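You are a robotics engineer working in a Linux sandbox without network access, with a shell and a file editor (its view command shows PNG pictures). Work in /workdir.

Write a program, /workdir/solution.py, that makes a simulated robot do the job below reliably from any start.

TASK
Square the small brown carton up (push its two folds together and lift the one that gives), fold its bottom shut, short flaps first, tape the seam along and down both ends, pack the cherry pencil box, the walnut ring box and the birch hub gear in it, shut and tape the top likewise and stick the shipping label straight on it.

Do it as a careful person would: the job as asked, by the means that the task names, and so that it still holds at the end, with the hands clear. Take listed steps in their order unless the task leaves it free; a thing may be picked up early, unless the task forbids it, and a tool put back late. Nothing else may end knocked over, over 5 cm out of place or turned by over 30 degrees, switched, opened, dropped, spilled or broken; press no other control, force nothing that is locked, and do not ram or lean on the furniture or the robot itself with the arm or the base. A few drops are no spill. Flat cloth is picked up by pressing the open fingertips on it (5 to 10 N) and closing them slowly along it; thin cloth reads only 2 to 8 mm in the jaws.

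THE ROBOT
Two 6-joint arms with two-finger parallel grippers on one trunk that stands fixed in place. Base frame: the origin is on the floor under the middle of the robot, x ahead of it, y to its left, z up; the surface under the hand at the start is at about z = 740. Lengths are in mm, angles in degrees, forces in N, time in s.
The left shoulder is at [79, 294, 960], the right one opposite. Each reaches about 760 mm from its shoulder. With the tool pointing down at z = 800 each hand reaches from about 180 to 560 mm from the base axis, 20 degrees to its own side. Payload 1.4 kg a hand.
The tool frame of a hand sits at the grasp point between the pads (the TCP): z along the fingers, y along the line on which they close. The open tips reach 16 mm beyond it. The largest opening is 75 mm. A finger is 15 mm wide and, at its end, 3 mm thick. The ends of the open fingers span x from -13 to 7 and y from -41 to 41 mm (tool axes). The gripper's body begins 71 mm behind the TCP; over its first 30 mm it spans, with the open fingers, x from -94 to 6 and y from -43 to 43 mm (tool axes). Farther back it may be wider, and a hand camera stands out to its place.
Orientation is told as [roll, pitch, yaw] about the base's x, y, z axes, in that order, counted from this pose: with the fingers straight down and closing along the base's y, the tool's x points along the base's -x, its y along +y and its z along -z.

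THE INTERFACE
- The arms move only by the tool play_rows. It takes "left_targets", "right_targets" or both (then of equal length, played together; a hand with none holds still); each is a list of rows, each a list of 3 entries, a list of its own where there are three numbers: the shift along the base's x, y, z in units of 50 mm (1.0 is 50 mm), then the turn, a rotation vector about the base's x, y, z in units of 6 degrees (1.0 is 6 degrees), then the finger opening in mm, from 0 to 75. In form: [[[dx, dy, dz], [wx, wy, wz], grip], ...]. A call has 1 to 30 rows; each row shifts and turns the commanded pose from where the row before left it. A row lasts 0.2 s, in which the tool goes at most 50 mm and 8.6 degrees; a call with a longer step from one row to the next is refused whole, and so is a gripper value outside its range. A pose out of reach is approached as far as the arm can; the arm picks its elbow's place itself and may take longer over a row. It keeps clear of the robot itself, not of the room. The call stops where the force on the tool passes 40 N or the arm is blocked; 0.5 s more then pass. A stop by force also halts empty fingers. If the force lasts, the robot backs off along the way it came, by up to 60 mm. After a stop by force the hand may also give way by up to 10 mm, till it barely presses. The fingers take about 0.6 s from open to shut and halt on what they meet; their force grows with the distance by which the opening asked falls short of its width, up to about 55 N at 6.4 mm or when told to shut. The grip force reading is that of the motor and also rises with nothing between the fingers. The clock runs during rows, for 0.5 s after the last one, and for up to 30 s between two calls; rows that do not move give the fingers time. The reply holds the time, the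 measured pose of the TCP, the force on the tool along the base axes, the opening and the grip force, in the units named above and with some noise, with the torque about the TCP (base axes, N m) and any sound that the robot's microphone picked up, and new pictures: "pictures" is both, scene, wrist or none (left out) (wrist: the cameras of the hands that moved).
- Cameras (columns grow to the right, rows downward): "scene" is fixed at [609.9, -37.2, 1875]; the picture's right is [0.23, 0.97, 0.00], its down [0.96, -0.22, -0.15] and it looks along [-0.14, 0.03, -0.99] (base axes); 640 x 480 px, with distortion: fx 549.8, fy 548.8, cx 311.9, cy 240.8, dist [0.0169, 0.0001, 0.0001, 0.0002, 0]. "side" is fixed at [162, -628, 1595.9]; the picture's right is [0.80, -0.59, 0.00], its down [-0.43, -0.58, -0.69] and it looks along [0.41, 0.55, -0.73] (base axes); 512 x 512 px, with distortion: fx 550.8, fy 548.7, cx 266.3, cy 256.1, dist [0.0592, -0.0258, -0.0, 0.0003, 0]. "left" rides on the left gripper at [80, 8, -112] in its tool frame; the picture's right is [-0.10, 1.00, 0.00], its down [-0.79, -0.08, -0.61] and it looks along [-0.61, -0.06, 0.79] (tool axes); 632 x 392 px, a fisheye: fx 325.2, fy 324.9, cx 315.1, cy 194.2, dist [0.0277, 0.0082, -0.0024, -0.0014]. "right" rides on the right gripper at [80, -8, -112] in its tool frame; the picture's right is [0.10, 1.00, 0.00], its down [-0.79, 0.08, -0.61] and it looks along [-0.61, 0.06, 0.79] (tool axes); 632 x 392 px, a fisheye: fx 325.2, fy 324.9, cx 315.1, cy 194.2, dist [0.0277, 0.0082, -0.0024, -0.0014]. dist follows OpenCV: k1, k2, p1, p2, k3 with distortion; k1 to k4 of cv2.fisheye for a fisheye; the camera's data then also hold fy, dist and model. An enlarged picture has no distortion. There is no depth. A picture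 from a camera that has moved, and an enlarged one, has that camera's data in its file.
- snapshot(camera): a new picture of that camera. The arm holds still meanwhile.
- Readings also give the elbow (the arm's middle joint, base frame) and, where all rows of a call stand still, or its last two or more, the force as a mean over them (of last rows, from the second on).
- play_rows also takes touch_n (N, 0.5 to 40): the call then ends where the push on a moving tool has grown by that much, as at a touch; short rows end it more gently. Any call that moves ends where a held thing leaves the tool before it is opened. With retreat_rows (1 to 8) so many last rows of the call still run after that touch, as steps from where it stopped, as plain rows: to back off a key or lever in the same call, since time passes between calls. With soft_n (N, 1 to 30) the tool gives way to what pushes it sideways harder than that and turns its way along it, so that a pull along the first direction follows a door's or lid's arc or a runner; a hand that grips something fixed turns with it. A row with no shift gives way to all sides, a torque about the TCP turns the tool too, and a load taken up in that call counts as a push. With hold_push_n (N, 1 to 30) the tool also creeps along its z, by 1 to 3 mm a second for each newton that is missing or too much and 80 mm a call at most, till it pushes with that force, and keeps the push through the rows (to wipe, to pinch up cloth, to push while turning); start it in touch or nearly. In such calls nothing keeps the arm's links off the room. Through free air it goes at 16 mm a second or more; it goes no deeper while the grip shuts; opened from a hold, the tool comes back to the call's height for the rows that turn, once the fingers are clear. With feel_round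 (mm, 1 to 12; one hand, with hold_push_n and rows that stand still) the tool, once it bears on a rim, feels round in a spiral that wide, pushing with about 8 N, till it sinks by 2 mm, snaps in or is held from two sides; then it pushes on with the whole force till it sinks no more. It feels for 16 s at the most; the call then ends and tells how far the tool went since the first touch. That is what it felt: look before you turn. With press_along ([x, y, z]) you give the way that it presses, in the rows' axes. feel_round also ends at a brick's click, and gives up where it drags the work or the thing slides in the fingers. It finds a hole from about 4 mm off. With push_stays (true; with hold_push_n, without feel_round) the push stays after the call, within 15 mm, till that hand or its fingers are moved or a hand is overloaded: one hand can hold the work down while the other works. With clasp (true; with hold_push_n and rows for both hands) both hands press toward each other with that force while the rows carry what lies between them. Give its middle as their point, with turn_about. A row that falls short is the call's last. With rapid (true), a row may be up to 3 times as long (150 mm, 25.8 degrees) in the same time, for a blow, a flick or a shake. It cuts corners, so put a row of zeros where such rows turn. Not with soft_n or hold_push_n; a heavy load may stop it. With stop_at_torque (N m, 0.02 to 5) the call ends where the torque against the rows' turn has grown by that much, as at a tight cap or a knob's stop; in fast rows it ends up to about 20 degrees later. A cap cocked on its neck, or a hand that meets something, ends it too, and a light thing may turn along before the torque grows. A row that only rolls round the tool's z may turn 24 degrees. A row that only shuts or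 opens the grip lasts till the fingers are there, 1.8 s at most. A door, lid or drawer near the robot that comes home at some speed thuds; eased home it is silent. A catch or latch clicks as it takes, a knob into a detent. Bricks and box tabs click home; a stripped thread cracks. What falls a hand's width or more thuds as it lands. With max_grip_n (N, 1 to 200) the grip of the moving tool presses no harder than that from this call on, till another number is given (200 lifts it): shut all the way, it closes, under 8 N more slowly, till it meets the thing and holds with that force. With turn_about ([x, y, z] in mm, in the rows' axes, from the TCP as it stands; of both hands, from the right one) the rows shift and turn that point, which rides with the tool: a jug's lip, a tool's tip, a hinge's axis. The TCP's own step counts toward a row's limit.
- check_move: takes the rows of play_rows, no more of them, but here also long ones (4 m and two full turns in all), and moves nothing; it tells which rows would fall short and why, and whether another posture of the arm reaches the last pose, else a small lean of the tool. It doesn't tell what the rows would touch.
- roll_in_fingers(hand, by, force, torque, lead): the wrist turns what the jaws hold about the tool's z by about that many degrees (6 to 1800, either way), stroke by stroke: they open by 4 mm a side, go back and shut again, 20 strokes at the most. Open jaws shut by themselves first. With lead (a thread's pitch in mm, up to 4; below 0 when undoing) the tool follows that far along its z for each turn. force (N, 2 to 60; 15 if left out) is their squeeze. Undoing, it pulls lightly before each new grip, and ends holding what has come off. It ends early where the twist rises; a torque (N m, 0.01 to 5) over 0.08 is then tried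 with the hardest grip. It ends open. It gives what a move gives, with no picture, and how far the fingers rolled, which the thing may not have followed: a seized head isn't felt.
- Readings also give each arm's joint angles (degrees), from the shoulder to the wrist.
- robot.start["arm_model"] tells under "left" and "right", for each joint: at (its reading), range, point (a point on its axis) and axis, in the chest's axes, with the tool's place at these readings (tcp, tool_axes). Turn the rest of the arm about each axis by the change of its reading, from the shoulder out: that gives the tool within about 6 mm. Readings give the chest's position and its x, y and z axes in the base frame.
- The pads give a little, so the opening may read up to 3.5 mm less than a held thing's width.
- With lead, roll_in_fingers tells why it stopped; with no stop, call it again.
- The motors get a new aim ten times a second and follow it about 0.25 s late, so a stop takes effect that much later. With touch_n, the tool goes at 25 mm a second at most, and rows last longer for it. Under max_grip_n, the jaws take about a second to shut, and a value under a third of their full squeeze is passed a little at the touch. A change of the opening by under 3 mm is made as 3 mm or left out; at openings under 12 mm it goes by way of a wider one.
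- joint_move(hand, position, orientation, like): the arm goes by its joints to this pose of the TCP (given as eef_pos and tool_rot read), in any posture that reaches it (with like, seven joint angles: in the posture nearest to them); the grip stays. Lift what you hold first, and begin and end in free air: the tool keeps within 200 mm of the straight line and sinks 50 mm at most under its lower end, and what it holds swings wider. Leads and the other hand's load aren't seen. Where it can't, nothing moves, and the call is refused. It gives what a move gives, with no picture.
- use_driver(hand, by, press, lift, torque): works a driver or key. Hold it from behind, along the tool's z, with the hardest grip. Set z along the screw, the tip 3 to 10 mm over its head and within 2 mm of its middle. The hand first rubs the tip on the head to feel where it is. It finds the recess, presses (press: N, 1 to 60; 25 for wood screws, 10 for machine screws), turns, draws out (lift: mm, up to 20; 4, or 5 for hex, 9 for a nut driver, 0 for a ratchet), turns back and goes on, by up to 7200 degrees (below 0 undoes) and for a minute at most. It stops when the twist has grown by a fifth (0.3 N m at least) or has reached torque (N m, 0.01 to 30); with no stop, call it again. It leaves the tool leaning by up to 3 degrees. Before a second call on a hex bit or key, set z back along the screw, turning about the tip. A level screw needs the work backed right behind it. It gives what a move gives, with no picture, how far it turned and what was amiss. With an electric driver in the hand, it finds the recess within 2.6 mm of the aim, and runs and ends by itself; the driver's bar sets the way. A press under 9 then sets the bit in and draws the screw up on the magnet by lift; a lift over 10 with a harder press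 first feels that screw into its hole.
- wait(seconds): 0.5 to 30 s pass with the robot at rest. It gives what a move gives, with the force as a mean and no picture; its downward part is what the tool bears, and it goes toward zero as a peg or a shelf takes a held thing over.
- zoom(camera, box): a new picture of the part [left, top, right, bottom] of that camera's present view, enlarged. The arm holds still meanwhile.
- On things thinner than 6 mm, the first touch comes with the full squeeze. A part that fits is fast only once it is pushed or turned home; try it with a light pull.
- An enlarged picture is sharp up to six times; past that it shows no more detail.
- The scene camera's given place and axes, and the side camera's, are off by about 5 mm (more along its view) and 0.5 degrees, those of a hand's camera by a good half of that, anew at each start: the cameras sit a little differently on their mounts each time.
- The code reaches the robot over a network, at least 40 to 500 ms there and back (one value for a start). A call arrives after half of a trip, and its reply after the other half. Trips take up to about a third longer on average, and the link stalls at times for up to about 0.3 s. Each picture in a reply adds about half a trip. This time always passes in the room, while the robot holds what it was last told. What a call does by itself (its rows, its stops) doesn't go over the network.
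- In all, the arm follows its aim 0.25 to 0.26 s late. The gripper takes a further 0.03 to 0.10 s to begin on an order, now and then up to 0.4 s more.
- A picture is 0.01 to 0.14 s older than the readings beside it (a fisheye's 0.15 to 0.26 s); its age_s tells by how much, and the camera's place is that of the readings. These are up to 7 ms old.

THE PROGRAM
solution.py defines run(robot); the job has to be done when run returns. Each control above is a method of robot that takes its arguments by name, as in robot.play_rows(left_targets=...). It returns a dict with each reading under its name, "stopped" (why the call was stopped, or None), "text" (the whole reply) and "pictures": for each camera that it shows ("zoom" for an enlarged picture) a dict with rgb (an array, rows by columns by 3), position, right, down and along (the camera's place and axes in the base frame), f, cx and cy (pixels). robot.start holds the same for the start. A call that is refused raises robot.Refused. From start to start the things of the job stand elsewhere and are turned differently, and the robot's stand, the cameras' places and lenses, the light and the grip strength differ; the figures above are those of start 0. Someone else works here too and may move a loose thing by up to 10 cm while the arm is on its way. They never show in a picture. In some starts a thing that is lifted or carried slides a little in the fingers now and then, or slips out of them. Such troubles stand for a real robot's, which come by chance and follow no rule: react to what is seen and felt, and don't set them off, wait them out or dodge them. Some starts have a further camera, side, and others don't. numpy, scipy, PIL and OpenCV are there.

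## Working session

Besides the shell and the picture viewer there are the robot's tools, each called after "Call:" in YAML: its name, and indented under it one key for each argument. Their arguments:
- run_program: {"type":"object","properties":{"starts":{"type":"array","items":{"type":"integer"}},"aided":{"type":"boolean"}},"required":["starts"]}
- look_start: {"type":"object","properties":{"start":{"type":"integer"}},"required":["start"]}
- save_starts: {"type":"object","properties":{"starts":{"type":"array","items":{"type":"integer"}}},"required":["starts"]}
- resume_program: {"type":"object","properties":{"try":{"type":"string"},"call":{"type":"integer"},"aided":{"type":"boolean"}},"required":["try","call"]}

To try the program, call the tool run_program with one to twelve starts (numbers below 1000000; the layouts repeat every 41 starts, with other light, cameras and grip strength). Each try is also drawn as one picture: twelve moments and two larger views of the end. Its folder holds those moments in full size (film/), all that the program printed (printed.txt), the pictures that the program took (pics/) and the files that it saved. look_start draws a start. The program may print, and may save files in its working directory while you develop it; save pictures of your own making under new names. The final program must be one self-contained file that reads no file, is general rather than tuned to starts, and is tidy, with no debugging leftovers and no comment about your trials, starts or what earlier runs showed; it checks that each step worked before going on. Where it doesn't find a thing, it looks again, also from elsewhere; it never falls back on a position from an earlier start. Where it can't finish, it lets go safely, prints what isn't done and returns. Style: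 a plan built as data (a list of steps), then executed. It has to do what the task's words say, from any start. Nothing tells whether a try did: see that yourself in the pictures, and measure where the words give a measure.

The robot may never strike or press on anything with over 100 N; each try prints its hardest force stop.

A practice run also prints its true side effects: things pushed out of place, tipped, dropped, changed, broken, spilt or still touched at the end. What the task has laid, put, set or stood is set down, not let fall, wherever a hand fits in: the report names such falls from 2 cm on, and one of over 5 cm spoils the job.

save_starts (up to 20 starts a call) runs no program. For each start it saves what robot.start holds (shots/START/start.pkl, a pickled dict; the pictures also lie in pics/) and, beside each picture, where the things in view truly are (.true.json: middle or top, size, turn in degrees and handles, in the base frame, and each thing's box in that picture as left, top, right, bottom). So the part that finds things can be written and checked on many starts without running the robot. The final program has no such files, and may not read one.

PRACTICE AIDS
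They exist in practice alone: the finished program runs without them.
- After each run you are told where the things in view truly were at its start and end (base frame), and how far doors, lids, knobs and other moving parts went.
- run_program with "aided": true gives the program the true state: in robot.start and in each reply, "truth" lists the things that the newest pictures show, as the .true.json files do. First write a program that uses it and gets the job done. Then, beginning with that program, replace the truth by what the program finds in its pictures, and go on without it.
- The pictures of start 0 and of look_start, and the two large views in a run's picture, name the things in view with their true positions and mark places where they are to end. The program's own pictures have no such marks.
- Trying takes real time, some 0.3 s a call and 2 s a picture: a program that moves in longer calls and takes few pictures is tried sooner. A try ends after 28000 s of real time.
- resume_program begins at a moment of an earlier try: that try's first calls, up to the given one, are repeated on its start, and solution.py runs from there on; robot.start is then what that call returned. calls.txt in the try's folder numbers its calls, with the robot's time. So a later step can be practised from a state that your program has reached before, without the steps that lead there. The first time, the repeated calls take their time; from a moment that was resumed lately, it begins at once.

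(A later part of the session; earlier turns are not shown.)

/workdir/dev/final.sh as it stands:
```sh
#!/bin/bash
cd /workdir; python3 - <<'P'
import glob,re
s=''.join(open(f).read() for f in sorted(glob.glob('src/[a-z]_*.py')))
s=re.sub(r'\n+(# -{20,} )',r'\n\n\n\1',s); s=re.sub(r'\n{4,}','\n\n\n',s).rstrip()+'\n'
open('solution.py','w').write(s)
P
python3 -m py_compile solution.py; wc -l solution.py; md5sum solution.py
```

View /workdir/dev/t.png

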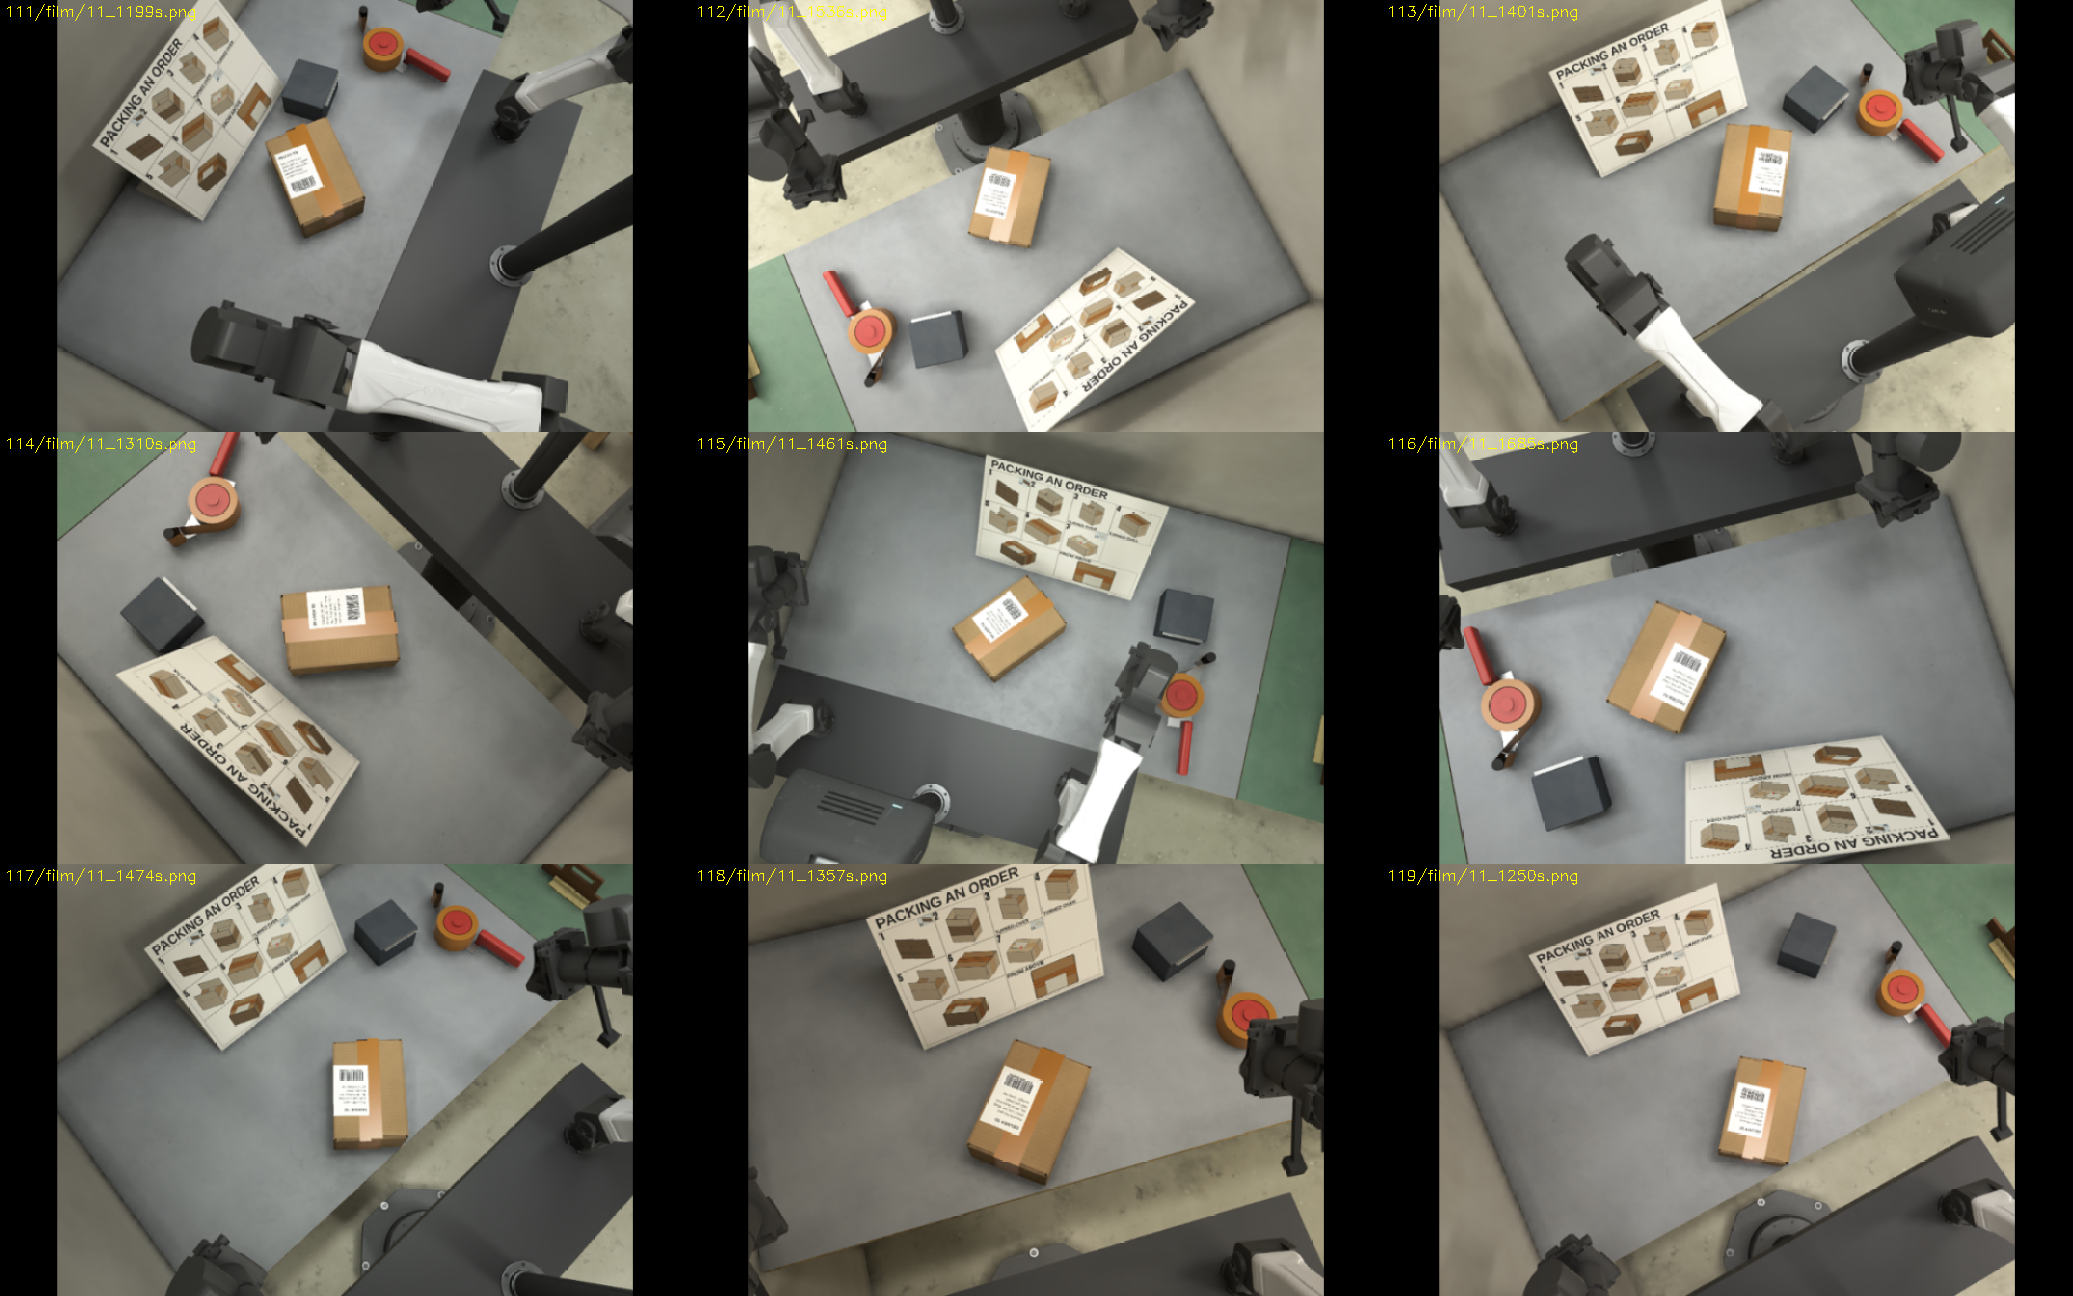

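```bash
cd /workdir && bash dev/final.sh && cp solution.py final_v4.py; python3 -m pyflakes solution.py 2>&1 | head; awk 'length>132' solution.py | wc -l; grep -nE "open\(|pickle|truth|start [0-9]|TODO|debug|trial" solution.py | head; head -30 solution.py; diff final_v3.py solution.py
```

```text
2503 solution.py
7bc2f69a506af8fddd265102324d04ba  solution.py
python3.13: No module named pyflakes
0
"""Forms a flat carton, tapes its bottom, packs three things into it, tapes its top and labels it.

The job is the list PLAN at the end of this file; run() carries it out step by step. Everything is found by
fitting its outline to pictures, which also tells how far the soft arms are from where they read.
Lengths are in mm, angles in degrees, forces in N, all in the base frame unless other axes are named."""

import contextlib
import copy
import itertools
import re
from functools import partial

import cv2
import numpy as np
from scipy import linalg, ndimage
from scipy.spatial.transform import Rotation


# ----------------------------------------------------------------------------- geometry

HANDS = LEFT, RIGHT = 'left', 'right'
SIDE = {LEFT: 1, RIGHT: -1}
OTHER = {LEFT: RIGHT, RIGHT: LEFT}
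X, Y, Z = np.eye(3)
DOWN = np.diag([-1.0, 1.0, -1.0])
LEVEL, STILL = X + Y, np.zeros(3)
TABLE = 740.0


def vec(*x):
944c944,945
<     whose outline shows in a kind of image, the blocks and balls that cover it, and how wide it is in the jaws."""
---
>     whose outline shows in a kind of image, the blocks and balls that cover it, how wide it is in the jaws
>     and by how much less they may read."""
946c947,948
<     def __init__(self, name, kind, shape, bulk=None, balls=None, width=0, weight=0, middle=(0, 0, 0), period=360, sketch=None):
---
>     def __init__(self, name, kind, shape, bulk=None, balls=None, width=0, slack=5, weight=0, middle=(0, 0, 0), period=360,
>                  sketch=None):
948c950
<         self.width, self.weight, self.middle, self.period = width, weight, vec(*middle), period
---
>         self.width, self.slack, self.weight, self.middle, self.period = width, slack, weight, vec(*middle), period
985c987,988
<              balls=[(0, 0, 10, 29)], width=53, weight=0.2, middle=(0, 0, 8), period=30, sketch=drum((0, 0, 8), 24, 16, n=3))
---
>              balls=[(0, 0, 10, 29)], width=53, slack=12, weight=0.2, middle=(0, 0, 8), period=30,
>              sketch=drum((0, 0, 8), 24, 16, n=3))
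1202c1205
<     return -5 < job.arms[hold.hand].width - hold.width < 4
---
>     return -hold.thing.slack < job.arms[hold.hand].width - hold.width < 4
1778d1780
<     place = with_room(job, GUN, home)
1779a1782
>         place = with_room(job, GUN, home)
1782,1784c1785,1786
<         job.park(RIGHT)
<     if norm(job.find(GUN, free=[RIGHT]) - (home, place)).min() > 20:
<         raise Fault('the tape gun does not lie at its place')
---
>         if norm(job.find(GUN, RIGHT, free=[RIGHT]) - (home, place)).min() > 20:
>             raise Fault('the tape gun does not lie at its place')
1922,1923d1923
<     job.move(rows=3, left=At(push=STILL))
<     job.draw_back(LEFT, 70)
1925,1926c1925,1930
<     job.park(LEFT)
<     put(job, job.held, job.taken[GUN][-1])
---
>     if job.held:
>         job.move(rows=3, left=At(push=STILL))
>         job.draw_back(LEFT, 70)
>         job.park(LEFT)
>         put(job, job.held, job.taken[GUN][-1])
>         job.find(GUN, RIGHT, free=[RIGHT])
2411c2415
<             Step('lay the tape gun down', lay_gun_down),
---
>             Step('lay the tape gun down', lay_gun_down, remedy=[turn_gun]),
```

Call:
run_program:
  starts: [120,109,121,122,123,124,125,126,127,128,129,130]
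  aided: false

```text
start 120: the program ran to its end; ended at 1492 s after 759 calls; force stops 0; side effects: none; picture: runs/114_start120/film.png
truly, at the start (base frame, mm): small brown carton middle [312.0, -176.0, 742.0], turned -80.0 degrees; cherry pencil box middle [412.0, 204.0, 757.0], turned 112.0 degrees; small brown carton inside top [268.0, -183.0, 818.0], turned -80.0 degrees; walnut ring box middle [270.0, 173.0, 760.0], turned -163.0 degrees; birch hub gear middle [471.0, 65.0, 754.0], turned -38.0 degrees; shipping label middle [570.0, -446.0, 815.0], turned -98.0 degrees; small brown carton back wall middle [337.0, -323.0, 751.0], turned to 178.0 degrees (shut 90.0, open 0.0); small brown carton left wall middle [306.0, -141.0, 748.0], turned to 2.0 degrees (shut 90.0, open 0.0); small brown carton front bottom flap middle [225.0, -190.0, 742.0], turned to 0.0 degrees (shut 90.0, open 0.0); small brown carton front top flap middle [400.0, -161.0, 742.0], turned to 0.0 degrees (shut 90.0, open 0.0); small brown carton back bottom flap middle [250.0, -338.0, 751.0], turned to 0.0 degrees (shut 90.0, open 0.0); small brown carton left bottom flap middle [223.0, -155.0, 748.0], turned to 0.0 degrees (shut 90.0, open 0.0); small brown carton back top flap middle [425.0, -308.0, 751.0], turned to 0.0 degrees (shut 90.0, open 0.0); small brown carton left top flap middle [390.0, -127.0, 748.0], turned to 0.0 degrees (shut 90.0, open 0.0); small brown carton right wall middle [343.0, -358.0, 744.0], turned to 2.0 degrees (shut 90.0, open 0.0); small brown carton right bottom flap middle [259.0, -372.0, 744.0], turned to -0.0 degrees (shut 90.0, open 0.0)
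truly, at the end (base frame, mm): small brown carton middle [466.0, 17.0, 792.0], turned -40.0 degrees; cherry pencil box middle [419.0, -81.0, 764.0], turned 140.0 degrees; walnut ring box middle [445.0, -23.0, 765.0], turned -43.0 degrees; birch hub gear middle [497.0, -69.0, 761.0], turned -39.0 degrees; shipping label middle [446.0, -17.0, 845.0], turned -131.0 degrees; small brown carton back top flap middle [396.0, -75.0, 843.0], turned to 89.8 degrees (shut 90.0, open 0.0); small brown carton back wall middle [371.0, -104.0, 792.0], turned to 92.4 degrees (shut 90.0, open 0.0); small brown carton right top flap middle [474.0, -92.0, 839.0], turned to 90.0 degrees (shut 90.0, open 0.0); small brown carton right wall middle [504.0, -116.0, 792.0], turned to 87.6 degrees (shut 90.0, open 0.0); label feeder middle [596.0, -450.0, 777.0], turned -98.0 degrees; small brown carton left top flap middle [363.0, 5.0, 836.0], turned to 94.0 degrees (shut 90.0, open 0.0); small brown carton left wall middle [333.0, 29.0, 792.0], turned to 87.6 degrees (shut 90.0, open 0.0); small brown carton front top flap middle [441.0, -12.0, 843.0], turned to 90.3 degrees (shut 90.0, open 0.0); red tape gun middle [447.0, -632.0, 769.0], turned 21.0 degrees; small brown carton back bottom flap middle [396.0, -75.0, 742.0], turned to 90.0 degrees (shut 90.0, open 0.0); small brown carton right bottom flap middle [474.0, -92.0, 745.0], turned to 89.7 degrees (shut 90.0, open 0.0)
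truly, parts that move: small brown carton back wall turns from 90 (shut) to 0 (open) degrees: 178 at the start, 45 to 178 on the way, 92.4 at the end; small brown carton left wall turns from 90 (shut) to 0 (open) degrees: 2 at the start, 2 to 135 on the way, 87.6 at the end; small brown carton front bottom flap turns from 90 (shut) to 0 (open) degrees: 0 at the start, -2.9 to 90.4 on the way, 90 at the end; small brown carton front top flap turns from 90 (shut) to 0 (open) degrees: 0 at the start, -0.6 to 90.3 on the way, 90.3 at the end; small brown carton back bottom flap turns from 90 (shut) to 0 (open) degrees: 0 at the start, -20.4 to 90.3 on the way, 90 at the end; small brown carton left bottom flap turns from 90 (shut) to 0 (open) degrees: 0 at the start, -6 to 165.9 on the way, 89.7 at the end; small brown carton back top flap turns from 90 (shut) to 0 (open) degrees: 0 at the start, -1.2 to 90.4 on the way, 89.8 at the end; small brown carton left top flap turns from 90 (shut) to 0 (open) degrees: 0 at the start, -1.4 to 166.7 on the way, 94 at the end
The label is 0.4 degrees off straight.
The carton is packed, taped and labelled.

start 109: the program ran to its end; ended at 1294 s after 726 calls; force stops 0; side effects: none; picture: runs/114_start109/film.png
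truly, at the start (base frame, mm): small brown carton middle [408.0, 9.0, 742.0], turned -79.0 degrees; cherry pencil box middle [432.0, 290.0, 757.0], turned 179.0 degrees; small brown carton inside top [364.0, 0.0, 818.0], turned -79.0 degrees; walnut ring box middle [595.0, 243.0, 760.0], turned -118.0 degrees; birch hub gear middle [608.0, -50.0, 754.0], turned -132.0 degrees; shipping label middle [711.0, -433.0, 815.0], turned -117.0 degrees; small brown carton back bottom flap middle [349.0, -155.0, 751.0], turned to 0.0 degrees (shut 90.0, open 0.0); small brown carton left bottom flap middle [318.0, 27.0, 748.0], turned to 0.0 degrees (shut 90.0, open 0.0); small brown carton right bottom flap middle [359.0, -189.0, 744.0], turned to -0.0 degrees (shut 90.0, open 0.0); small brown carton left wall middle [401.0, 43.0, 748.0], turned to 2.0 degrees (shut 90.0, open 0.0); small brown carton back wall middle [436.0, -139.0, 751.0], turned to 178.0 degrees (shut 90.0, open 0.0); small brown carton front bottom flap middle [321.0, -8.0, 742.0], turned to 0.0 degrees (shut 90.0, open 0.0); small brown carton right wall middle [443.0, -173.0, 744.0], turned to 2.0 degrees (shut 90.0, open 0.0); small brown carton left top flap middle [485.0, 59.0, 748.0], turned to 0.0 degrees (shut 90.0, open 0.0); small brown carton front top flap middle [495.0, 25.0, 742.0], turned to 0.0 degrees (shut 90.0, open 0.0); small brown carton back top flap middle [523.0, -122.0, 751.0], turned to 0.0 degrees (shut 90.0, open 0.0)
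truly, at the end (base frame, mm): small brown carton middle [482.0, 4.0, 792.0], turned -41.0 degrees; cherry pencil box middle [435.0, -101.0, 764.0], turned 140.0 degrees; small brown carton inside top [432.0, -54.0, 748.0], turned -41.0 degrees; walnut ring box middle [482.0, -34.0, 770.0], turned -132.0 degrees; birch hub gear middle [515.0, -85.0, 761.0], turned -47.0 degrees; shipping label middle [414.0, -84.0, 845.0], turned -131.0 degrees; small brown carton back top flap middle [411.0, -87.0, 843.0], turned to 90.2 degrees (shut 90.0, open 0.0); small brown carton back wall middle [386.0, -116.0, 792.0], turned to 92.3 degrees (shut 90.0, open 0.0); small brown carton right top flap middle [489.0, -105.0, 839.0], turned to 89.9 degrees (shut 90.0, open 0.0); small brown carton right wall middle [519.0, -129.0, 792.0], turned to 87.7 degrees (shut 90.0, open 0.0); small brown carton front top flap middle [457.0, -25.0, 843.0], turned to 90.2 degrees (shut 90.0, open 0.0); small brown carton left top flap middle [379.0, -7.0, 837.0], turned to 93.6 degrees (shut 90.0, open 0.0); red tape gun middle [495.0, -554.0, 769.0], turned -2.0 degrees; small brown carton back bottom flap middle [411.0, -87.0, 742.0], turned to 90.0 degrees (shut 90.0, open 0.0); small brown carton left wall middle [350.0, 17.0, 792.0], turned to 87.7 degrees (shut 90.0, open 0.0); small brown carton right bottom flap middle [489.0, -105.0, 745.0], turned to 89.7 degrees (shut 90.0, open 0.0)
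truly, parts that move: small brown carton back bottom flap turns from 90 (shut) to 0 (open) degrees: 0 at the start, -21.8 to 90.3 on the way, 90 at the end; small brown carton left bottom flap turns from 90 (shut) to 0 (open) degrees: 0 at the start, -6 to 166.9 on the way, 89.7 at the end; small brown carton right bottom flap turns from 90 (shut) to 0 (open) degrees: -0 at the start, -5.6 to 101 on the way, 89.7 at the end; small brown carton left wall turns from 90 (shut) to 0 (open) degrees: 2 at the start, 2 to 135 on the way, 87.7 at the end; small brown carton back wall turns from 90 (shut) to 0 (open) degrees: 178 at the start, 45 to 178 on the way, 92.3 at the end; small brown carton front bottom flap turns from 90 (shut) to 0 (open) degrees: 0 at the start, -4 to 90.4 on the way, 90 at the end; small brown carton right wall turns from 90 (shut) to 0 (open) degrees: 2 at the start, 2 to 135 on the way, 87.7 at the end; small brown carton left top flap turns from 90 (shut) to 0 (open) degrees: 0 at the start, -1.4 to 167.8 on the way, 93.6 at the end
The label is 0.7 degrees off straight.
The carton is packed, taped and labelled.

start 121: the program ran to its end; ended at 1539 s after 851 calls; force stops 0; side effects: none; picture: runs/114_start121/film.png
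truly, at the start (base frame, mm): small brown carton middle [460.0, -104.0, 742.0], turned -99.0 degrees; cherry pencil box middle [638.0, 187.0, 757.0], turned -101.0 degrees; small brown carton inside top [416.0, -96.0, 818.0], turned -99.0 degrees; walnut ring box middle [470.0, 175.0, 760.0], turned -179.0 degrees; birch hub gear middle [385.0, 106.0, 754.0], turned -161.0 degrees; shipping label middle [772.0, -398.0, 815.0], turned -107.0 degrees; small brown carton back bottom flap middle [348.0, -237.0, 751.0], turned to 0.0 degrees (shut 90.0, open 0.0); small brown carton front bottom flap middle [373.0, -89.0, 742.0], turned to 0.0 degrees (shut 90.0, open 0.0); small brown carton right bottom flap middle [346.0, -272.0, 744.0], turned to -0.0 degrees (shut 90.0, open 0.0); small brown carton left bottom flap middle [382.0, -55.0, 748.0], turned to 0.0 degrees (shut 90.0, open 0.0); small brown carton back wall middle [436.0, -251.0, 751.0], turned to 178.0 degrees (shut 90.0, open 0.0); small brown carton right wall middle [430.0, -286.0, 744.0], turned to 2.0 degrees (shut 90.0, open 0.0); small brown carton left wall middle [466.0, -69.0, 748.0], turned to 2.0 degrees (shut 90.0, open 0.0); small brown carton back top flap middle [523.0, -266.0, 751.0], turned to 0.0 degrees (shut 90.0, open 0.0); small brown carton right top flap middle [514.0, -300.0, 744.0], turned to -0.0 degrees (shut 90.0, open 0.0); small brown carton front top flap middle [548.0, -118.0, 742.0], turned to 0.0 degrees (shut 90.0, open 0.0)
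truly, at the end (base frame, mm): small brown carton middle [470.0, 17.0, 792.0], turned -39.0 degrees; cherry pencil box middle [422.0, -86.0, 764.0], turned 140.0 degrees; small brown carton inside top [422.0, -43.0, 748.0], turned -39.0 degrees; birch hub gear middle [499.0, -67.0, 761.0], turned 25.0 degrees; shipping label middle [444.0, -16.0, 845.0], turned 51.0 degrees; small brown carton back top flap middle [403.0, -77.0, 843.0], turned to 89.9 degrees (shut 90.0, open 0.0); small brown carton back wall middle [379.0, -107.0, 792.0], turned to 92.3 degrees (shut 90.0, open 0.0); small brown carton right top flap middle [481.0, -92.0, 839.0], turned to 90.0 degrees (shut 90.0, open 0.0); small brown carton left top flap middle [368.0, 2.0, 837.0], turned to 93.7 degrees (shut 90.0, open 0.0); small brown carton right wall middle [512.0, -115.0, 792.0], turned to 87.7 degrees (shut 90.0, open 0.0); small brown carton left wall middle [337.0, 25.0, 792.0], turned to 87.7 degrees (shut 90.0, open 0.0); small brown carton front top flap middle [446.0, -13.0, 843.0], turned to 90.3 degrees (shut 90.0, open 0.0); small brown carton back bottom flap middle [403.0, -77.0, 742.0], turned to 90.0 degrees (shut 90.0, open 0.0); red tape gun middle [529.0, -579.0, 769.0], turned 10.0 degrees; small brown carton right bottom flap middle [481.0, -92.0, 745.0], turned to 89.7 degrees (shut 90.0, open 0.0)
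truly, parts that move: small brown carton back bottom flap turns from 90 (shut) to 0 (open) degrees: 0 at the start, -21.6 to 90.3 on the way, 90 at the end; small brown carton front bottom flap turns from 90 (shut) to 0 (open) degrees: 0 at the start, -3.8 to 90.4 on the way, 90 at the end; small brown carton right bottom flap turns from 90 (shut) to 0 (open) degrees: -0 at the start, -5.6 to 100.1 on the way, 89.7 at the end; small brown carton left bottom flap turns from 90 (shut) to 0 (open) degrees: 0 at the start, -5.9 to 167.3 on the way, 89.7 at the end; small brown carton back wall turns from 90 (shut) to 0 (open) degrees: 178 at the start, 45 to 178 on the way, 92.3 at the end; small brown carton right wall turns from 90 (shut) to 0 (open) degrees: 2 at the start, 2 to 135 on the way, 87.7 at the end; small brown carton left wall turns from 90 (shut) to 0 (open) degrees: 2 at the start, 2 to 135 on the way, 87.7 at the end; small brown carton back top flap turns from 90 (shut) to 0 (open) degrees: 0 at the start, -3 to 90.4 on the way, 89.9 at the end
Could not open the flat carton: the move was cut short: stopped in row 8 (right hand): the arm was blocked; the commanded pose is now the measured one.
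The label is 0.8 degrees off straight.
The carton is packed, taped and labelled.

start 122: the program ran to its end; ended at 1012 s after 558 calls; force stops 0; side effects: none; picture: runs/114_start122/film.png
truly, at the start (base frame, mm): small brown carton middle [309.0, 0.0, 742.0], turned -69.0 degrees; cherry pencil box middle [317.0, 309.0, 757.0], turned 90.0 degrees; small brown carton inside top [267.0, -16.0, 818.0], turned -69.0 degrees; walnut ring box middle [549.0, 118.0, 760.0], turned 118.0 degrees; birch hub gear middle [432.0, 305.0, 754.0], turned 137.0 degrees; shipping label middle [476.0, -301.0, 815.0], turned -113.0 degrees; small brown carton front bottom flap middle [226.0, -31.0, 742.0], turned to 0.0 degrees (shut 90.0, open 0.0); small brown carton left bottom flap middle [217.0, 3.0, 748.0], turned to 0.0 degrees (shut 90.0, open 0.0); small brown carton left wall middle [296.0, 33.0, 748.0], turned to 2.0 degrees (shut 90.0, open 0.0); small brown carton back bottom flap middle [278.0, -171.0, 751.0], turned to 0.0 degrees (shut 90.0, open 0.0); small brown carton back wall middle [361.0, -140.0, 751.0], turned to 178.0 degrees (shut 90.0, open 0.0); small brown carton right bottom flap middle [294.0, -203.0, 744.0], turned to -0.0 degrees (shut 90.0, open 0.0); small brown carton left top flap middle [376.0, 63.0, 748.0], turned to 0.0 degrees (shut 90.0, open 0.0); small brown carton front top flap middle [392.0, 31.0, 742.0], turned to 0.0 degrees (shut 90.0, open 0.0); small brown carton right wall middle [374.0, -173.0, 744.0], turned to 2.0 degrees (shut 90.0, open 0.0); small brown carton back top flap middle [445.0, -109.0, 751.0], turned to 0.0 degrees (shut 90.0, open 0.0)
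truly, at the end (base frame, mm): small brown carton middle [366.0, -71.0, 866.0], turned -50.0 degrees; cherry pencil box middle [384.0, 379.0, 757.0], turned 30.0 degrees; small brown carton inside top [425.0, -22.0, 911.0], turned -50.0 degrees; walnut ring box middle [284.0, 262.0, 760.0], turned 30.0 degrees; birch hub gear middle [502.0, 339.0, 754.0], turned -150.0 degrees; shipping label middle [476.0, -301.0, 815.0], turned -113.0 degrees; small brown carton front bottom flap middle [389.0, -52.0, 940.0], turned to 53.0 degrees (shut 90.0, open 0.0); small brown carton right bottom flap middle [472.0, -79.0, 915.0], turned to 87.0 degrees (shut 90.0, open 0.0); label feeder middle [500.0, -312.0, 777.0], turned -113.0 degrees; small brown carton left wall middle [354.0, 64.0, 866.0], turned to 89.7 degrees (shut 90.0, open 0.0); small brown carton right wall middle [497.0, -108.0, 866.0], turned to 89.7 degrees (shut 90.0, open 0.0); small brown carton left bottom flap middle [378.0, 34.0, 911.0], turned to 93.1 degrees (shut 90.0, open 0.0); small brown carton back bottom flap middle [462.0, 8.0, 942.0], turned to 49.3 degrees (shut 90.0, open 0.0); small brown carton front top flap middle [366.0, -71.0, 778.0], turned to 0.7 degrees (shut 90.0, open 0.0); small brown carton left top flap middle [353.0, 64.0, 782.0], turned to -1.1 degrees (shut 90.0, open 0.0); small brown carton right top flap middle [496.0, -108.0, 782.0], turned to 0.7 degrees (shut 90.0, open 0.0)
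truly, parts that move: small brown carton front bottom flap turns from 90 (shut) to 0 (open) degrees: 0 at the start, -4.7 to 90.4 on the way, 53 at the end; small brown carton left bottom flap turns from 90 (shut) to 0 (open) degrees: 0 at the start, -5.9 to 166.2 on the way, 93.1 at the end; small brown carton left wall turns from 90 (shut) to 0 (open) degrees: 2 at the start, 2 to 135 on the way, 89.7 at the end; small brown carton back bottom flap turns from 90 (shut) to 0 (open) degrees: 0 at the start, -20.7 to 90.3 on the way, 49.3 at the end; small brown carton back wall turns from 90 (shut) to 0 (open) degrees: 178 at the start, 45 to 178 on the way, 90.3 at the end; small brown carton right bottom flap turns from 90 (shut) to 0 (open) degrees: -0 at the start, -5.5 to 102.2 on the way, 87 at the end; small brown carton left top flap turns from 90 (shut) to 0 (open) degrees: 0 at the start, -1.6 to 0 on the way, -1.1 at the end; small brown carton front top flap turns from 90 (shut) to 0 (open) degrees: 0 at the start, 0 to 3.2 on the way, 0.7 at the end
Could not move the goods out of the way: the move was cut short: stopped in row 5 (left hand): the held thing left the tool; the commanded pose is now the measured one.
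Could not fold the bottom shut, short flaps first, and start the tape: the move was cut short: stopped in row 6 (right hand): the held thing left the tool; the commanded pose is now the measured one.
Could not fold the bottom shut, short flaps first, and start the tape: the tape gun is not to be seen.
Could not fold the bottom shut, short flaps first, and start the tape: the tape gun is not to be seen.
Could not fold the bottom shut, short flaps first, and start the tape: the tape gun is not to be seen.
Not done: fold the bottom shut, short flaps first, and start the tape; tape the bottom's seam along and down both ends; lay the tape gun down; see that the bottom stays shut; turn the carton over; pack the hub gear; pack the ring box; pack the pencil box; fold the top shut, short flaps first, and start the tape; tape the top's seam along and down both ends; lay the tape gun down; see that the top stays shut; put the tape gun back; turn the carton for the label; take the label off the feeder; lay the label on the carton; press the label down; draw the hands clear.

start 123: the program ran to its end; ended at 1564 s after 890 calls; force stops 0; side effects: none; picture: runs/114_start123/film.png
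truly, at the start (base frame, mm): small brown carton middle [480.0, 53.0, 742.0], turned -83.0 degrees; cherry pencil box middle [389.0, 367.0, 757.0], turned -107.0 degrees; small brown carton inside top [436.0, 47.0, 818.0], turned -83.0 degrees; walnut ring box middle [274.0, 105.0, 760.0], turned -179.0 degrees; birch hub gear middle [512.0, 337.0, 754.0], turned 19.0 degrees; shipping label middle [649.0, -378.0, 815.0], turned -116.0 degrees; small brown carton left bottom flap middle [391.0, 77.0, 748.0], turned to 0.0 degrees (shut 90.0, open 0.0); small brown carton back bottom flap middle [411.0, -107.0, 751.0], turned to 0.0 degrees (shut 90.0, open 0.0); small brown carton front bottom flap middle [392.0, 41.0, 742.0], turned to 0.0 degrees (shut 90.0, open 0.0); small brown carton left wall middle [476.0, 87.0, 748.0], turned to 2.0 degrees (shut 90.0, open 0.0); small brown carton left top flap middle [560.0, 98.0, 748.0], turned to 0.0 degrees (shut 90.0, open 0.0); small brown carton back wall middle [499.0, -96.0, 751.0], turned to 178.0 degrees (shut 90.0, open 0.0); small brown carton front top flap middle [568.0, 64.0, 742.0], turned to 0.0 degrees (shut 90.0, open 0.0); small brown carton back top flap middle [587.0, -85.0, 751.0], turned to 0.0 degrees (shut 90.0, open 0.0)
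truly, at the end (base frame, mm): small brown carton middle [490.0, 24.0, 793.0], turned -87.0 degrees; cherry pencil box middle [384.0, -7.0, 764.0], turned 92.0 degrees; small brown carton inside top [414.0, 20.0, 748.0], turned -87.0 degrees; walnut ring box middle [439.0, 15.0, 764.0], turned 1.0 degrees; shipping label middle [378.0, 20.0, 845.0], turned 3.0 degrees; red tape gun middle [408.0, -471.0, 769.0], turned -4.0 degrees; small brown carton left top flap middle [412.0, 91.0, 837.0], turned to 94.0 degrees (shut 90.0, open 0.0); small brown carton left wall middle [408.0, 129.0, 792.0], turned to 87.6 degrees (shut 90.0, open 0.0); small brown carton right top flap middle [416.0, -56.0, 839.0], turned to 89.7 degrees (shut 90.0, open 0.0); small brown carton right wall middle [419.0, -94.0, 792.0], turned to 87.6 degrees (shut 90.0, open 0.0); small brown carton back top flap middle [375.0, 12.0, 843.0], turned to 90.0 degrees (shut 90.0, open 0.0); small brown carton front top flap middle [452.0, 22.0, 843.0], turned to 90.1 degrees (shut 90.0, open 0.0); small brown carton left bottom flap middle [412.0, 91.0, 746.0], turned to 89.7 degrees (shut 90.0, open 0.0); small brown carton back wall middle [337.0, 11.0, 792.0], turned to 92.4 degrees (shut 90.0, open 0.0); small brown carton right bottom flap middle [416.0, -56.0, 746.0], turned to 89.7 degrees (shut 90.0, open 0.0)
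truly, parts that move: small brown carton left bottom flap turns from 90 (shut) to 0 (open) degrees: 0 at the start, -5.8 to 167.1 on the way, 89.7 at the end; small brown carton back bottom flap turns from 90 (shut) to 0 (open) degrees: 0 at the start, -23.4 to 90.3 on the way, 90 at the end; small brown carton front bottom flap turns from 90 (shut) to 0 (open) degrees: 0 at the start, -4.2 to 90.4 on the way, 89.9 at the end; small brown carton left wall turns from 90 (shut) to 0 (open) degrees: 2 at the start, 2 to 135 on the way, 87.6 at the end; small brown carton left top flap turns from 90 (shut) to 0 (open) degrees: 0 at the start, -1.4 to 168 on the way, 94 at the end; small brown carton back wall turns from 90 (shut) to 0 (open) degrees: 178 at the start, 45 to 178 on the way, 92.4 at the end; small brown carton front top flap turns from 90 (shut) to 0 (open) degrees: 0 at the start, -1.1 to 90.3 on the way, 90.1 at the end; small brown carton back top flap turns from 90 (shut) to 0 (open) degrees: 0 at the start, -3.9 to 90.4 on the way, 90 at the end
Could not put the tape gun back: the tape gun does not lie at its place.
Could not turn the carton for the label: the move was cut short: stopped in row 4 (left hand): the arm was blocked; the commanded pose is now the measured one.
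The label is 0.3 degrees off straight.
The carton is packed, taped and labelled.

start 124: the program ran to its end; ended at 1158 s after 719 calls; force stops 0; side effects: none; picture: runs/114_start124/film.png
truly, at the start (base frame, mm): small brown carton middle [315.0, 75.0, 742.0], turned -96.0 degrees; cherry pencil box middle [337.0, 422.0, 757.0], turned -174.0 degrees; small brown carton inside top [271.0, 80.0, 818.0], turned -96.0 degrees; walnut ring box middle [312.0, 278.0, 760.0], turned -54.0 degrees; birch hub gear middle [462.0, 230.0, 754.0], turned -117.0 degrees; shipping label middle [529.0, -356.0, 815.0], turned -70.0 degrees; small brown carton back wall middle [300.0, -74.0, 751.0], turned to 178.0 degrees (shut 90.0, open 0.0); small brown carton back bottom flap middle [211.0, -65.0, 751.0], turned to 0.0 degrees (shut 90.0, open 0.0); small brown carton right wall middle [296.0, -109.0, 744.0], turned to 2.0 degrees (shut 90.0, open 0.0); small brown carton back top flap middle [388.0, -83.0, 751.0], turned to 0.0 degrees (shut 90.0, open 0.0); small brown carton left wall middle [319.0, 110.0, 748.0], turned to 2.0 degrees (shut 90.0, open 0.0); small brown carton front bottom flap middle [227.0, 84.0, 742.0], turned to 0.0 degrees (shut 90.0, open 0.0); small brown carton left bottom flap middle [234.0, 119.0, 748.0], turned to 0.0 degrees (shut 90.0, open 0.0); small brown carton left top flap middle [403.0, 101.0, 748.0], turned to 0.0 degrees (shut 90.0, open 0.0); small brown carton front top flap middle [403.0, 66.0, 742.0], turned to 0.0 degrees (shut 90.0, open 0.0); carton leaflet middle [689.0, 63.0, 873.0], turned -98.0 degrees
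truly, at the end (base frame, mm): small brown carton middle [451.0, 0.0, 792.0], turned -41.0 degrees; cherry pencil box middle [404.0, -100.0, 764.0], turned 140.0 degrees; small brown carton inside top [400.0, -58.0, 748.0], turned -41.0 degrees; walnut ring box middle [434.0, -45.0, 766.0], turned -48.0 degrees; shipping label middle [424.0, -35.0, 845.0], turned 49.0 degrees; red tape gun middle [341.0, -456.0, 769.0], turned 23.0 degrees; small brown carton back top flap middle [379.0, -91.0, 843.0], turned to 90.0 degrees (shut 90.0, open 0.0); small brown carton right top flap middle [457.0, -110.0, 839.0], turned to 90.0 degrees (shut 90.0, open 0.0); small brown carton back wall middle [354.0, -120.0, 792.0], turned to 92.3 degrees (shut 90.0, open 0.0); label feeder middle [553.0, -347.0, 777.0], turned -70.0 degrees; small brown carton right wall middle [486.0, -134.0, 792.0], turned to 87.7 degrees (shut 90.0, open 0.0); small brown carton front top flap middle [426.0, -29.0, 843.0], turned to 90.3 degrees (shut 90.0, open 0.0); small brown carton left top flap middle [348.0, -10.0, 838.0], turned to 92.3 degrees (shut 90.0, open 0.0); small brown carton back bottom flap middle [379.0, -91.0, 742.0], turned to 90.0 degrees (shut 90.0, open 0.0); small brown carton left wall middle [318.0, 14.0, 792.0], turned to 87.7 degrees (shut 90.0, open 0.0)
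truly, parts that move: small brown carton back wall turns from 90 (shut) to 0 (open) degrees: 178 at the start, 45 to 178 on the way, 92.3 at the end; small brown carton back bottom flap turns from 90 (shut) to 0 (open) degrees: 0 at the start, -21 to 90.3 on the way, 90 at the end; small brown carton right wall turns from 90 (shut) to 0 (open) degrees: 2 at the start, 2 to 135 on the way, 87.7 at the end; small brown carton back top flap turns from 90 (shut) to 0 (open) degrees: 0 at the start, -2.4 to 90.4 on the way, 90 at the end; small brown carton left wall turns from 90 (shut) to 0 (open) degrees: 2 at the start, 2 to 135 on the way, 87.7 at the end; small brown carton front bottom flap turns from 90 (shut) to 0 (open) degrees: 0 at the start, -3 to 90.4 on the way, 90 at the end; small brown carton left bottom flap turns from 90 (shut) to 0 (open) degrees: 0 at the start, -5.9 to 165.7 on the way, 89.7 at the end; small brown carton left top flap turns from 90 (shut) to 0 (open) degrees: 0 at the start, -1.4 to 166.3 on the way, 92.3 at the end
The label is 0.3 degrees off straight.
The carton is packed, taped and labelled.

start 125: the program ran to its end; ended at 1219 s after 766 calls; force stops 0; side effects: none; picture: runs/114_start125/film.png
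truly, at the start (base frame, mm): cherry pencil box middle [321.0, 398.0, 757.0], turned 171.0 degrees; small brown carton inside top [319.0, 160.0, 818.0], turned -110.0 degrees; walnut ring box middle [491.0, 391.0, 760.0], turned -44.0 degrees; birch hub gear middle [561.0, 238.0, 754.0], turned 69.0 degrees; shipping label middle [506.0, -244.0, 815.0], turned -110.0 degrees; small brown carton back wall middle [311.0, 4.0, 751.0], turned to 178.0 degrees (shut 90.0, open 0.0); small brown carton back bottom flap middle [227.0, 33.0, 751.0], turned to 0.0 degrees (shut 90.0, open 0.0); small brown carton left bottom flap middle [293.0, 207.0, 748.0], turned to 0.0 degrees (shut 90.0, open 0.0); small brown carton back top flap middle [394.0, -26.0, 751.0], turned to 0.0 degrees (shut 90.0, open 0.0); small brown carton front bottom flap middle [277.0, 175.0, 742.0], turned to 0.0 degrees (shut 90.0, open 0.0); small brown carton left wall middle [373.0, 178.0, 748.0], turned to 2.0 degrees (shut 90.0, open 0.0); small brown carton front top flap middle [445.0, 115.0, 742.0], turned to 0.0 degrees (shut 90.0, open 0.0); small brown carton left top flap middle [453.0, 150.0, 748.0], turned to 0.0 degrees (shut 90.0, open 0.0); label feeder middle [530.0, -253.0, 777.0], turned -110.0 degrees
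truly, at the end (base frame, mm): small brown carton middle [477.0, 25.0, 792.0], turned -40.0 degrees; cherry pencil box middle [431.0, -75.0, 764.0], turned 139.0 degrees; small brown carton inside top [427.0, -33.0, 748.0], turned -40.0 degrees; walnut ring box middle [456.0, -21.0, 765.0], turned -136.0 degrees; birch hub gear middle [503.0, -57.0, 761.0], turned 18.0 degrees; shipping label middle [455.0, -7.0, 845.0], turned -131.0 degrees; red tape gun middle [476.0, -431.0, 769.0], turned -1.0 degrees; small brown carton back top flap middle [405.0, -65.0, 843.0], turned to 89.9 degrees (shut 90.0, open 0.0); label feeder middle [530.0, -253.0, 777.0], turned -110.0 degrees; small brown carton back wall middle [381.0, -95.0, 792.0], turned to 91.5 degrees (shut 90.0, open 0.0); small brown carton right top flap middle [484.0, -83.0, 839.0], turned to 90.0 degrees (shut 90.0, open 0.0); small brown carton left top flap middle [373.0, 14.0, 837.0], turned to 93.1 degrees (shut 90.0, open 0.0); small brown carton right wall middle [514.0, -107.0, 792.0], turned to 88.5 degrees (shut 90.0, open 0.0); small brown carton left wall middle [344.0, 38.0, 792.0], turned to 88.5 degrees (shut 90.0, open 0.0); small brown carton front top flap middle [452.0, -4.0, 843.0], turned to 90.3 degrees (shut 90.0, open 0.0); small brown carton back bottom flap middle [405.0, -65.0, 742.0], turned to 90.0 degrees (shut 90.0, open 0.0)
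truly, parts that move: small brown carton back wall turns from 90 (shut) to 0 (open) degrees: 178 at the start, 45 to 178 on the way, 91.5 at the end; small brown carton back bottom flap turns from 90 (shut) to 0 (open) degrees: 0 at the start, -21.8 to 90.4 on the way, 90 at the end; small brown carton left bottom flap turns from 90 (shut) to 0 (open) degrees: 0 at the start, -5.9 to 167.4 on the way, 89.7 at the end; small brown carton back top flap turns from 90 (shut) to 0 (open) degrees: 0 at the start, -1.4 to 90.4 on the way, 89.9 at the end; small brown carton front bottom flap turns from 90 (shut) to 0 (open) degrees: 0 at the start, -4.6 to 90.4 on the way, 90 at the end; small brown carton left wall turns from 90 (shut) to 0 (open) degrees: 2 at the start, 2 to 135 on the way, 88.5 at the end; small brown carton front top flap turns from 90 (shut) to 0 (open) degrees: 0 at the start, -0.3 to 90.4 on the way, 90.3 at the end; small brown carton left top flap turns from 90 (shut) to 0 (open) degrees: 0 at the start, -1.4 to 168.8 on the way, 93.1 at the end
The label is 0.2 degrees off straight.
The carton is packed, taped and labelled.

start 126: the program ran to its end; ended at 1196 s after 740 calls; force stops 0; side effects: none; picture: runs/114_start126/film.png
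truly, at the start (base frame, mm): small brown carton middle [408.0, -39.0, 742.0], turned -108.0 degrees; cherry pencil box middle [276.0, 434.0, 757.0], turned -144.0 degrees; small brown carton inside top [365.0, -25.0, 818.0], turned -108.0 degrees; walnut ring box middle [281.0, 162.0, 760.0], turned -30.0 degrees; birch hub gear middle [506.0, 142.0, 754.0], turned 6.0 degrees; shipping label middle [536.0, -362.0, 815.0], turned -112.0 degrees; small brown carton back bottom flap middle [278.0, -155.0, 751.0], turned to 0.0 degrees (shut 90.0, open 0.0); small brown carton front bottom flap middle [323.0, -12.0, 742.0], turned to 0.0 degrees (shut 90.0, open 0.0); small brown carton back wall middle [363.0, -182.0, 751.0], turned to 178.0 degrees (shut 90.0, open 0.0); small brown carton left bottom flap middle [337.0, 20.0, 748.0], turned to 0.0 degrees (shut 90.0, open 0.0); small brown carton right bottom flap middle [271.0, -189.0, 744.0], turned to -0.0 degrees (shut 90.0, open 0.0); small brown carton left wall middle [418.0, -5.0, 748.0], turned to 2.0 degrees (shut 90.0, open 0.0); small brown carton right wall middle [352.0, -215.0, 744.0], turned to 2.0 degrees (shut 90.0, open 0.0); small brown carton back top flap middle [447.0, -208.0, 751.0], turned to 0.0 degrees (shut 90.0, open 0.0); small brown carton front top flap middle [493.0, -65.0, 742.0], turned to 0.0 degrees (shut 90.0, open 0.0); small brown carton left top flap middle [499.0, -31.0, 748.0], turned to 0.0 degrees (shut 90.0, open 0.0)
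truly, at the end (base frame, mm): small brown carton middle [479.0, 5.0, 792.0], turned -41.0 degrees; cherry pencil box middle [433.0, -95.0, 764.0], turned 139.0 degrees; small brown carton inside top [429.0, -53.0, 748.0], turned -41.0 degrees; walnut ring box middle [459.0, -38.0, 765.0], turned -134.0 degrees; birch hub gear middle [503.0, -77.0, 761.0], turned -70.0 degrees; shipping label middle [457.0, -30.0, 845.0], turned -132.0 degrees; red tape gun middle [375.0, -518.0, 769.0], turned 22.0 degrees; small brown carton back top flap middle [404.0, -83.0, 843.0], turned to 89.9 degrees (shut 90.0, open 0.0); small brown carton back wall middle [379.0, -111.0, 792.0], turned to 90.5 degrees (shut 90.0, open 0.0); small brown carton right top flap middle [485.0, -102.0, 839.0], turned to 90.0 degrees (shut 90.0, open 0.0); label feeder middle [560.0, -372.0, 777.0], turned -112.0 degrees; small brown carton right wall middle [514.0, -127.0, 792.0], turned to 89.5 degrees (shut 90.0, open 0.0); small brown carton left top flap middle [374.0, -4.0, 837.0], turned to 93.0 degrees (shut 90.0, open 0.0); small brown carton front top flap middle [454.0, -24.0, 843.0], turned to 90.3 degrees (shut 90.0, open 0.0); small brown carton left wall middle [345.0, 20.0, 792.0], turned to 89.5 degrees (shut 90.0, open 0.0); small brown carton back bottom flap middle [404.0, -83.0, 742.0], turned to 90.0 degrees (shut 90.0, open 0.0)
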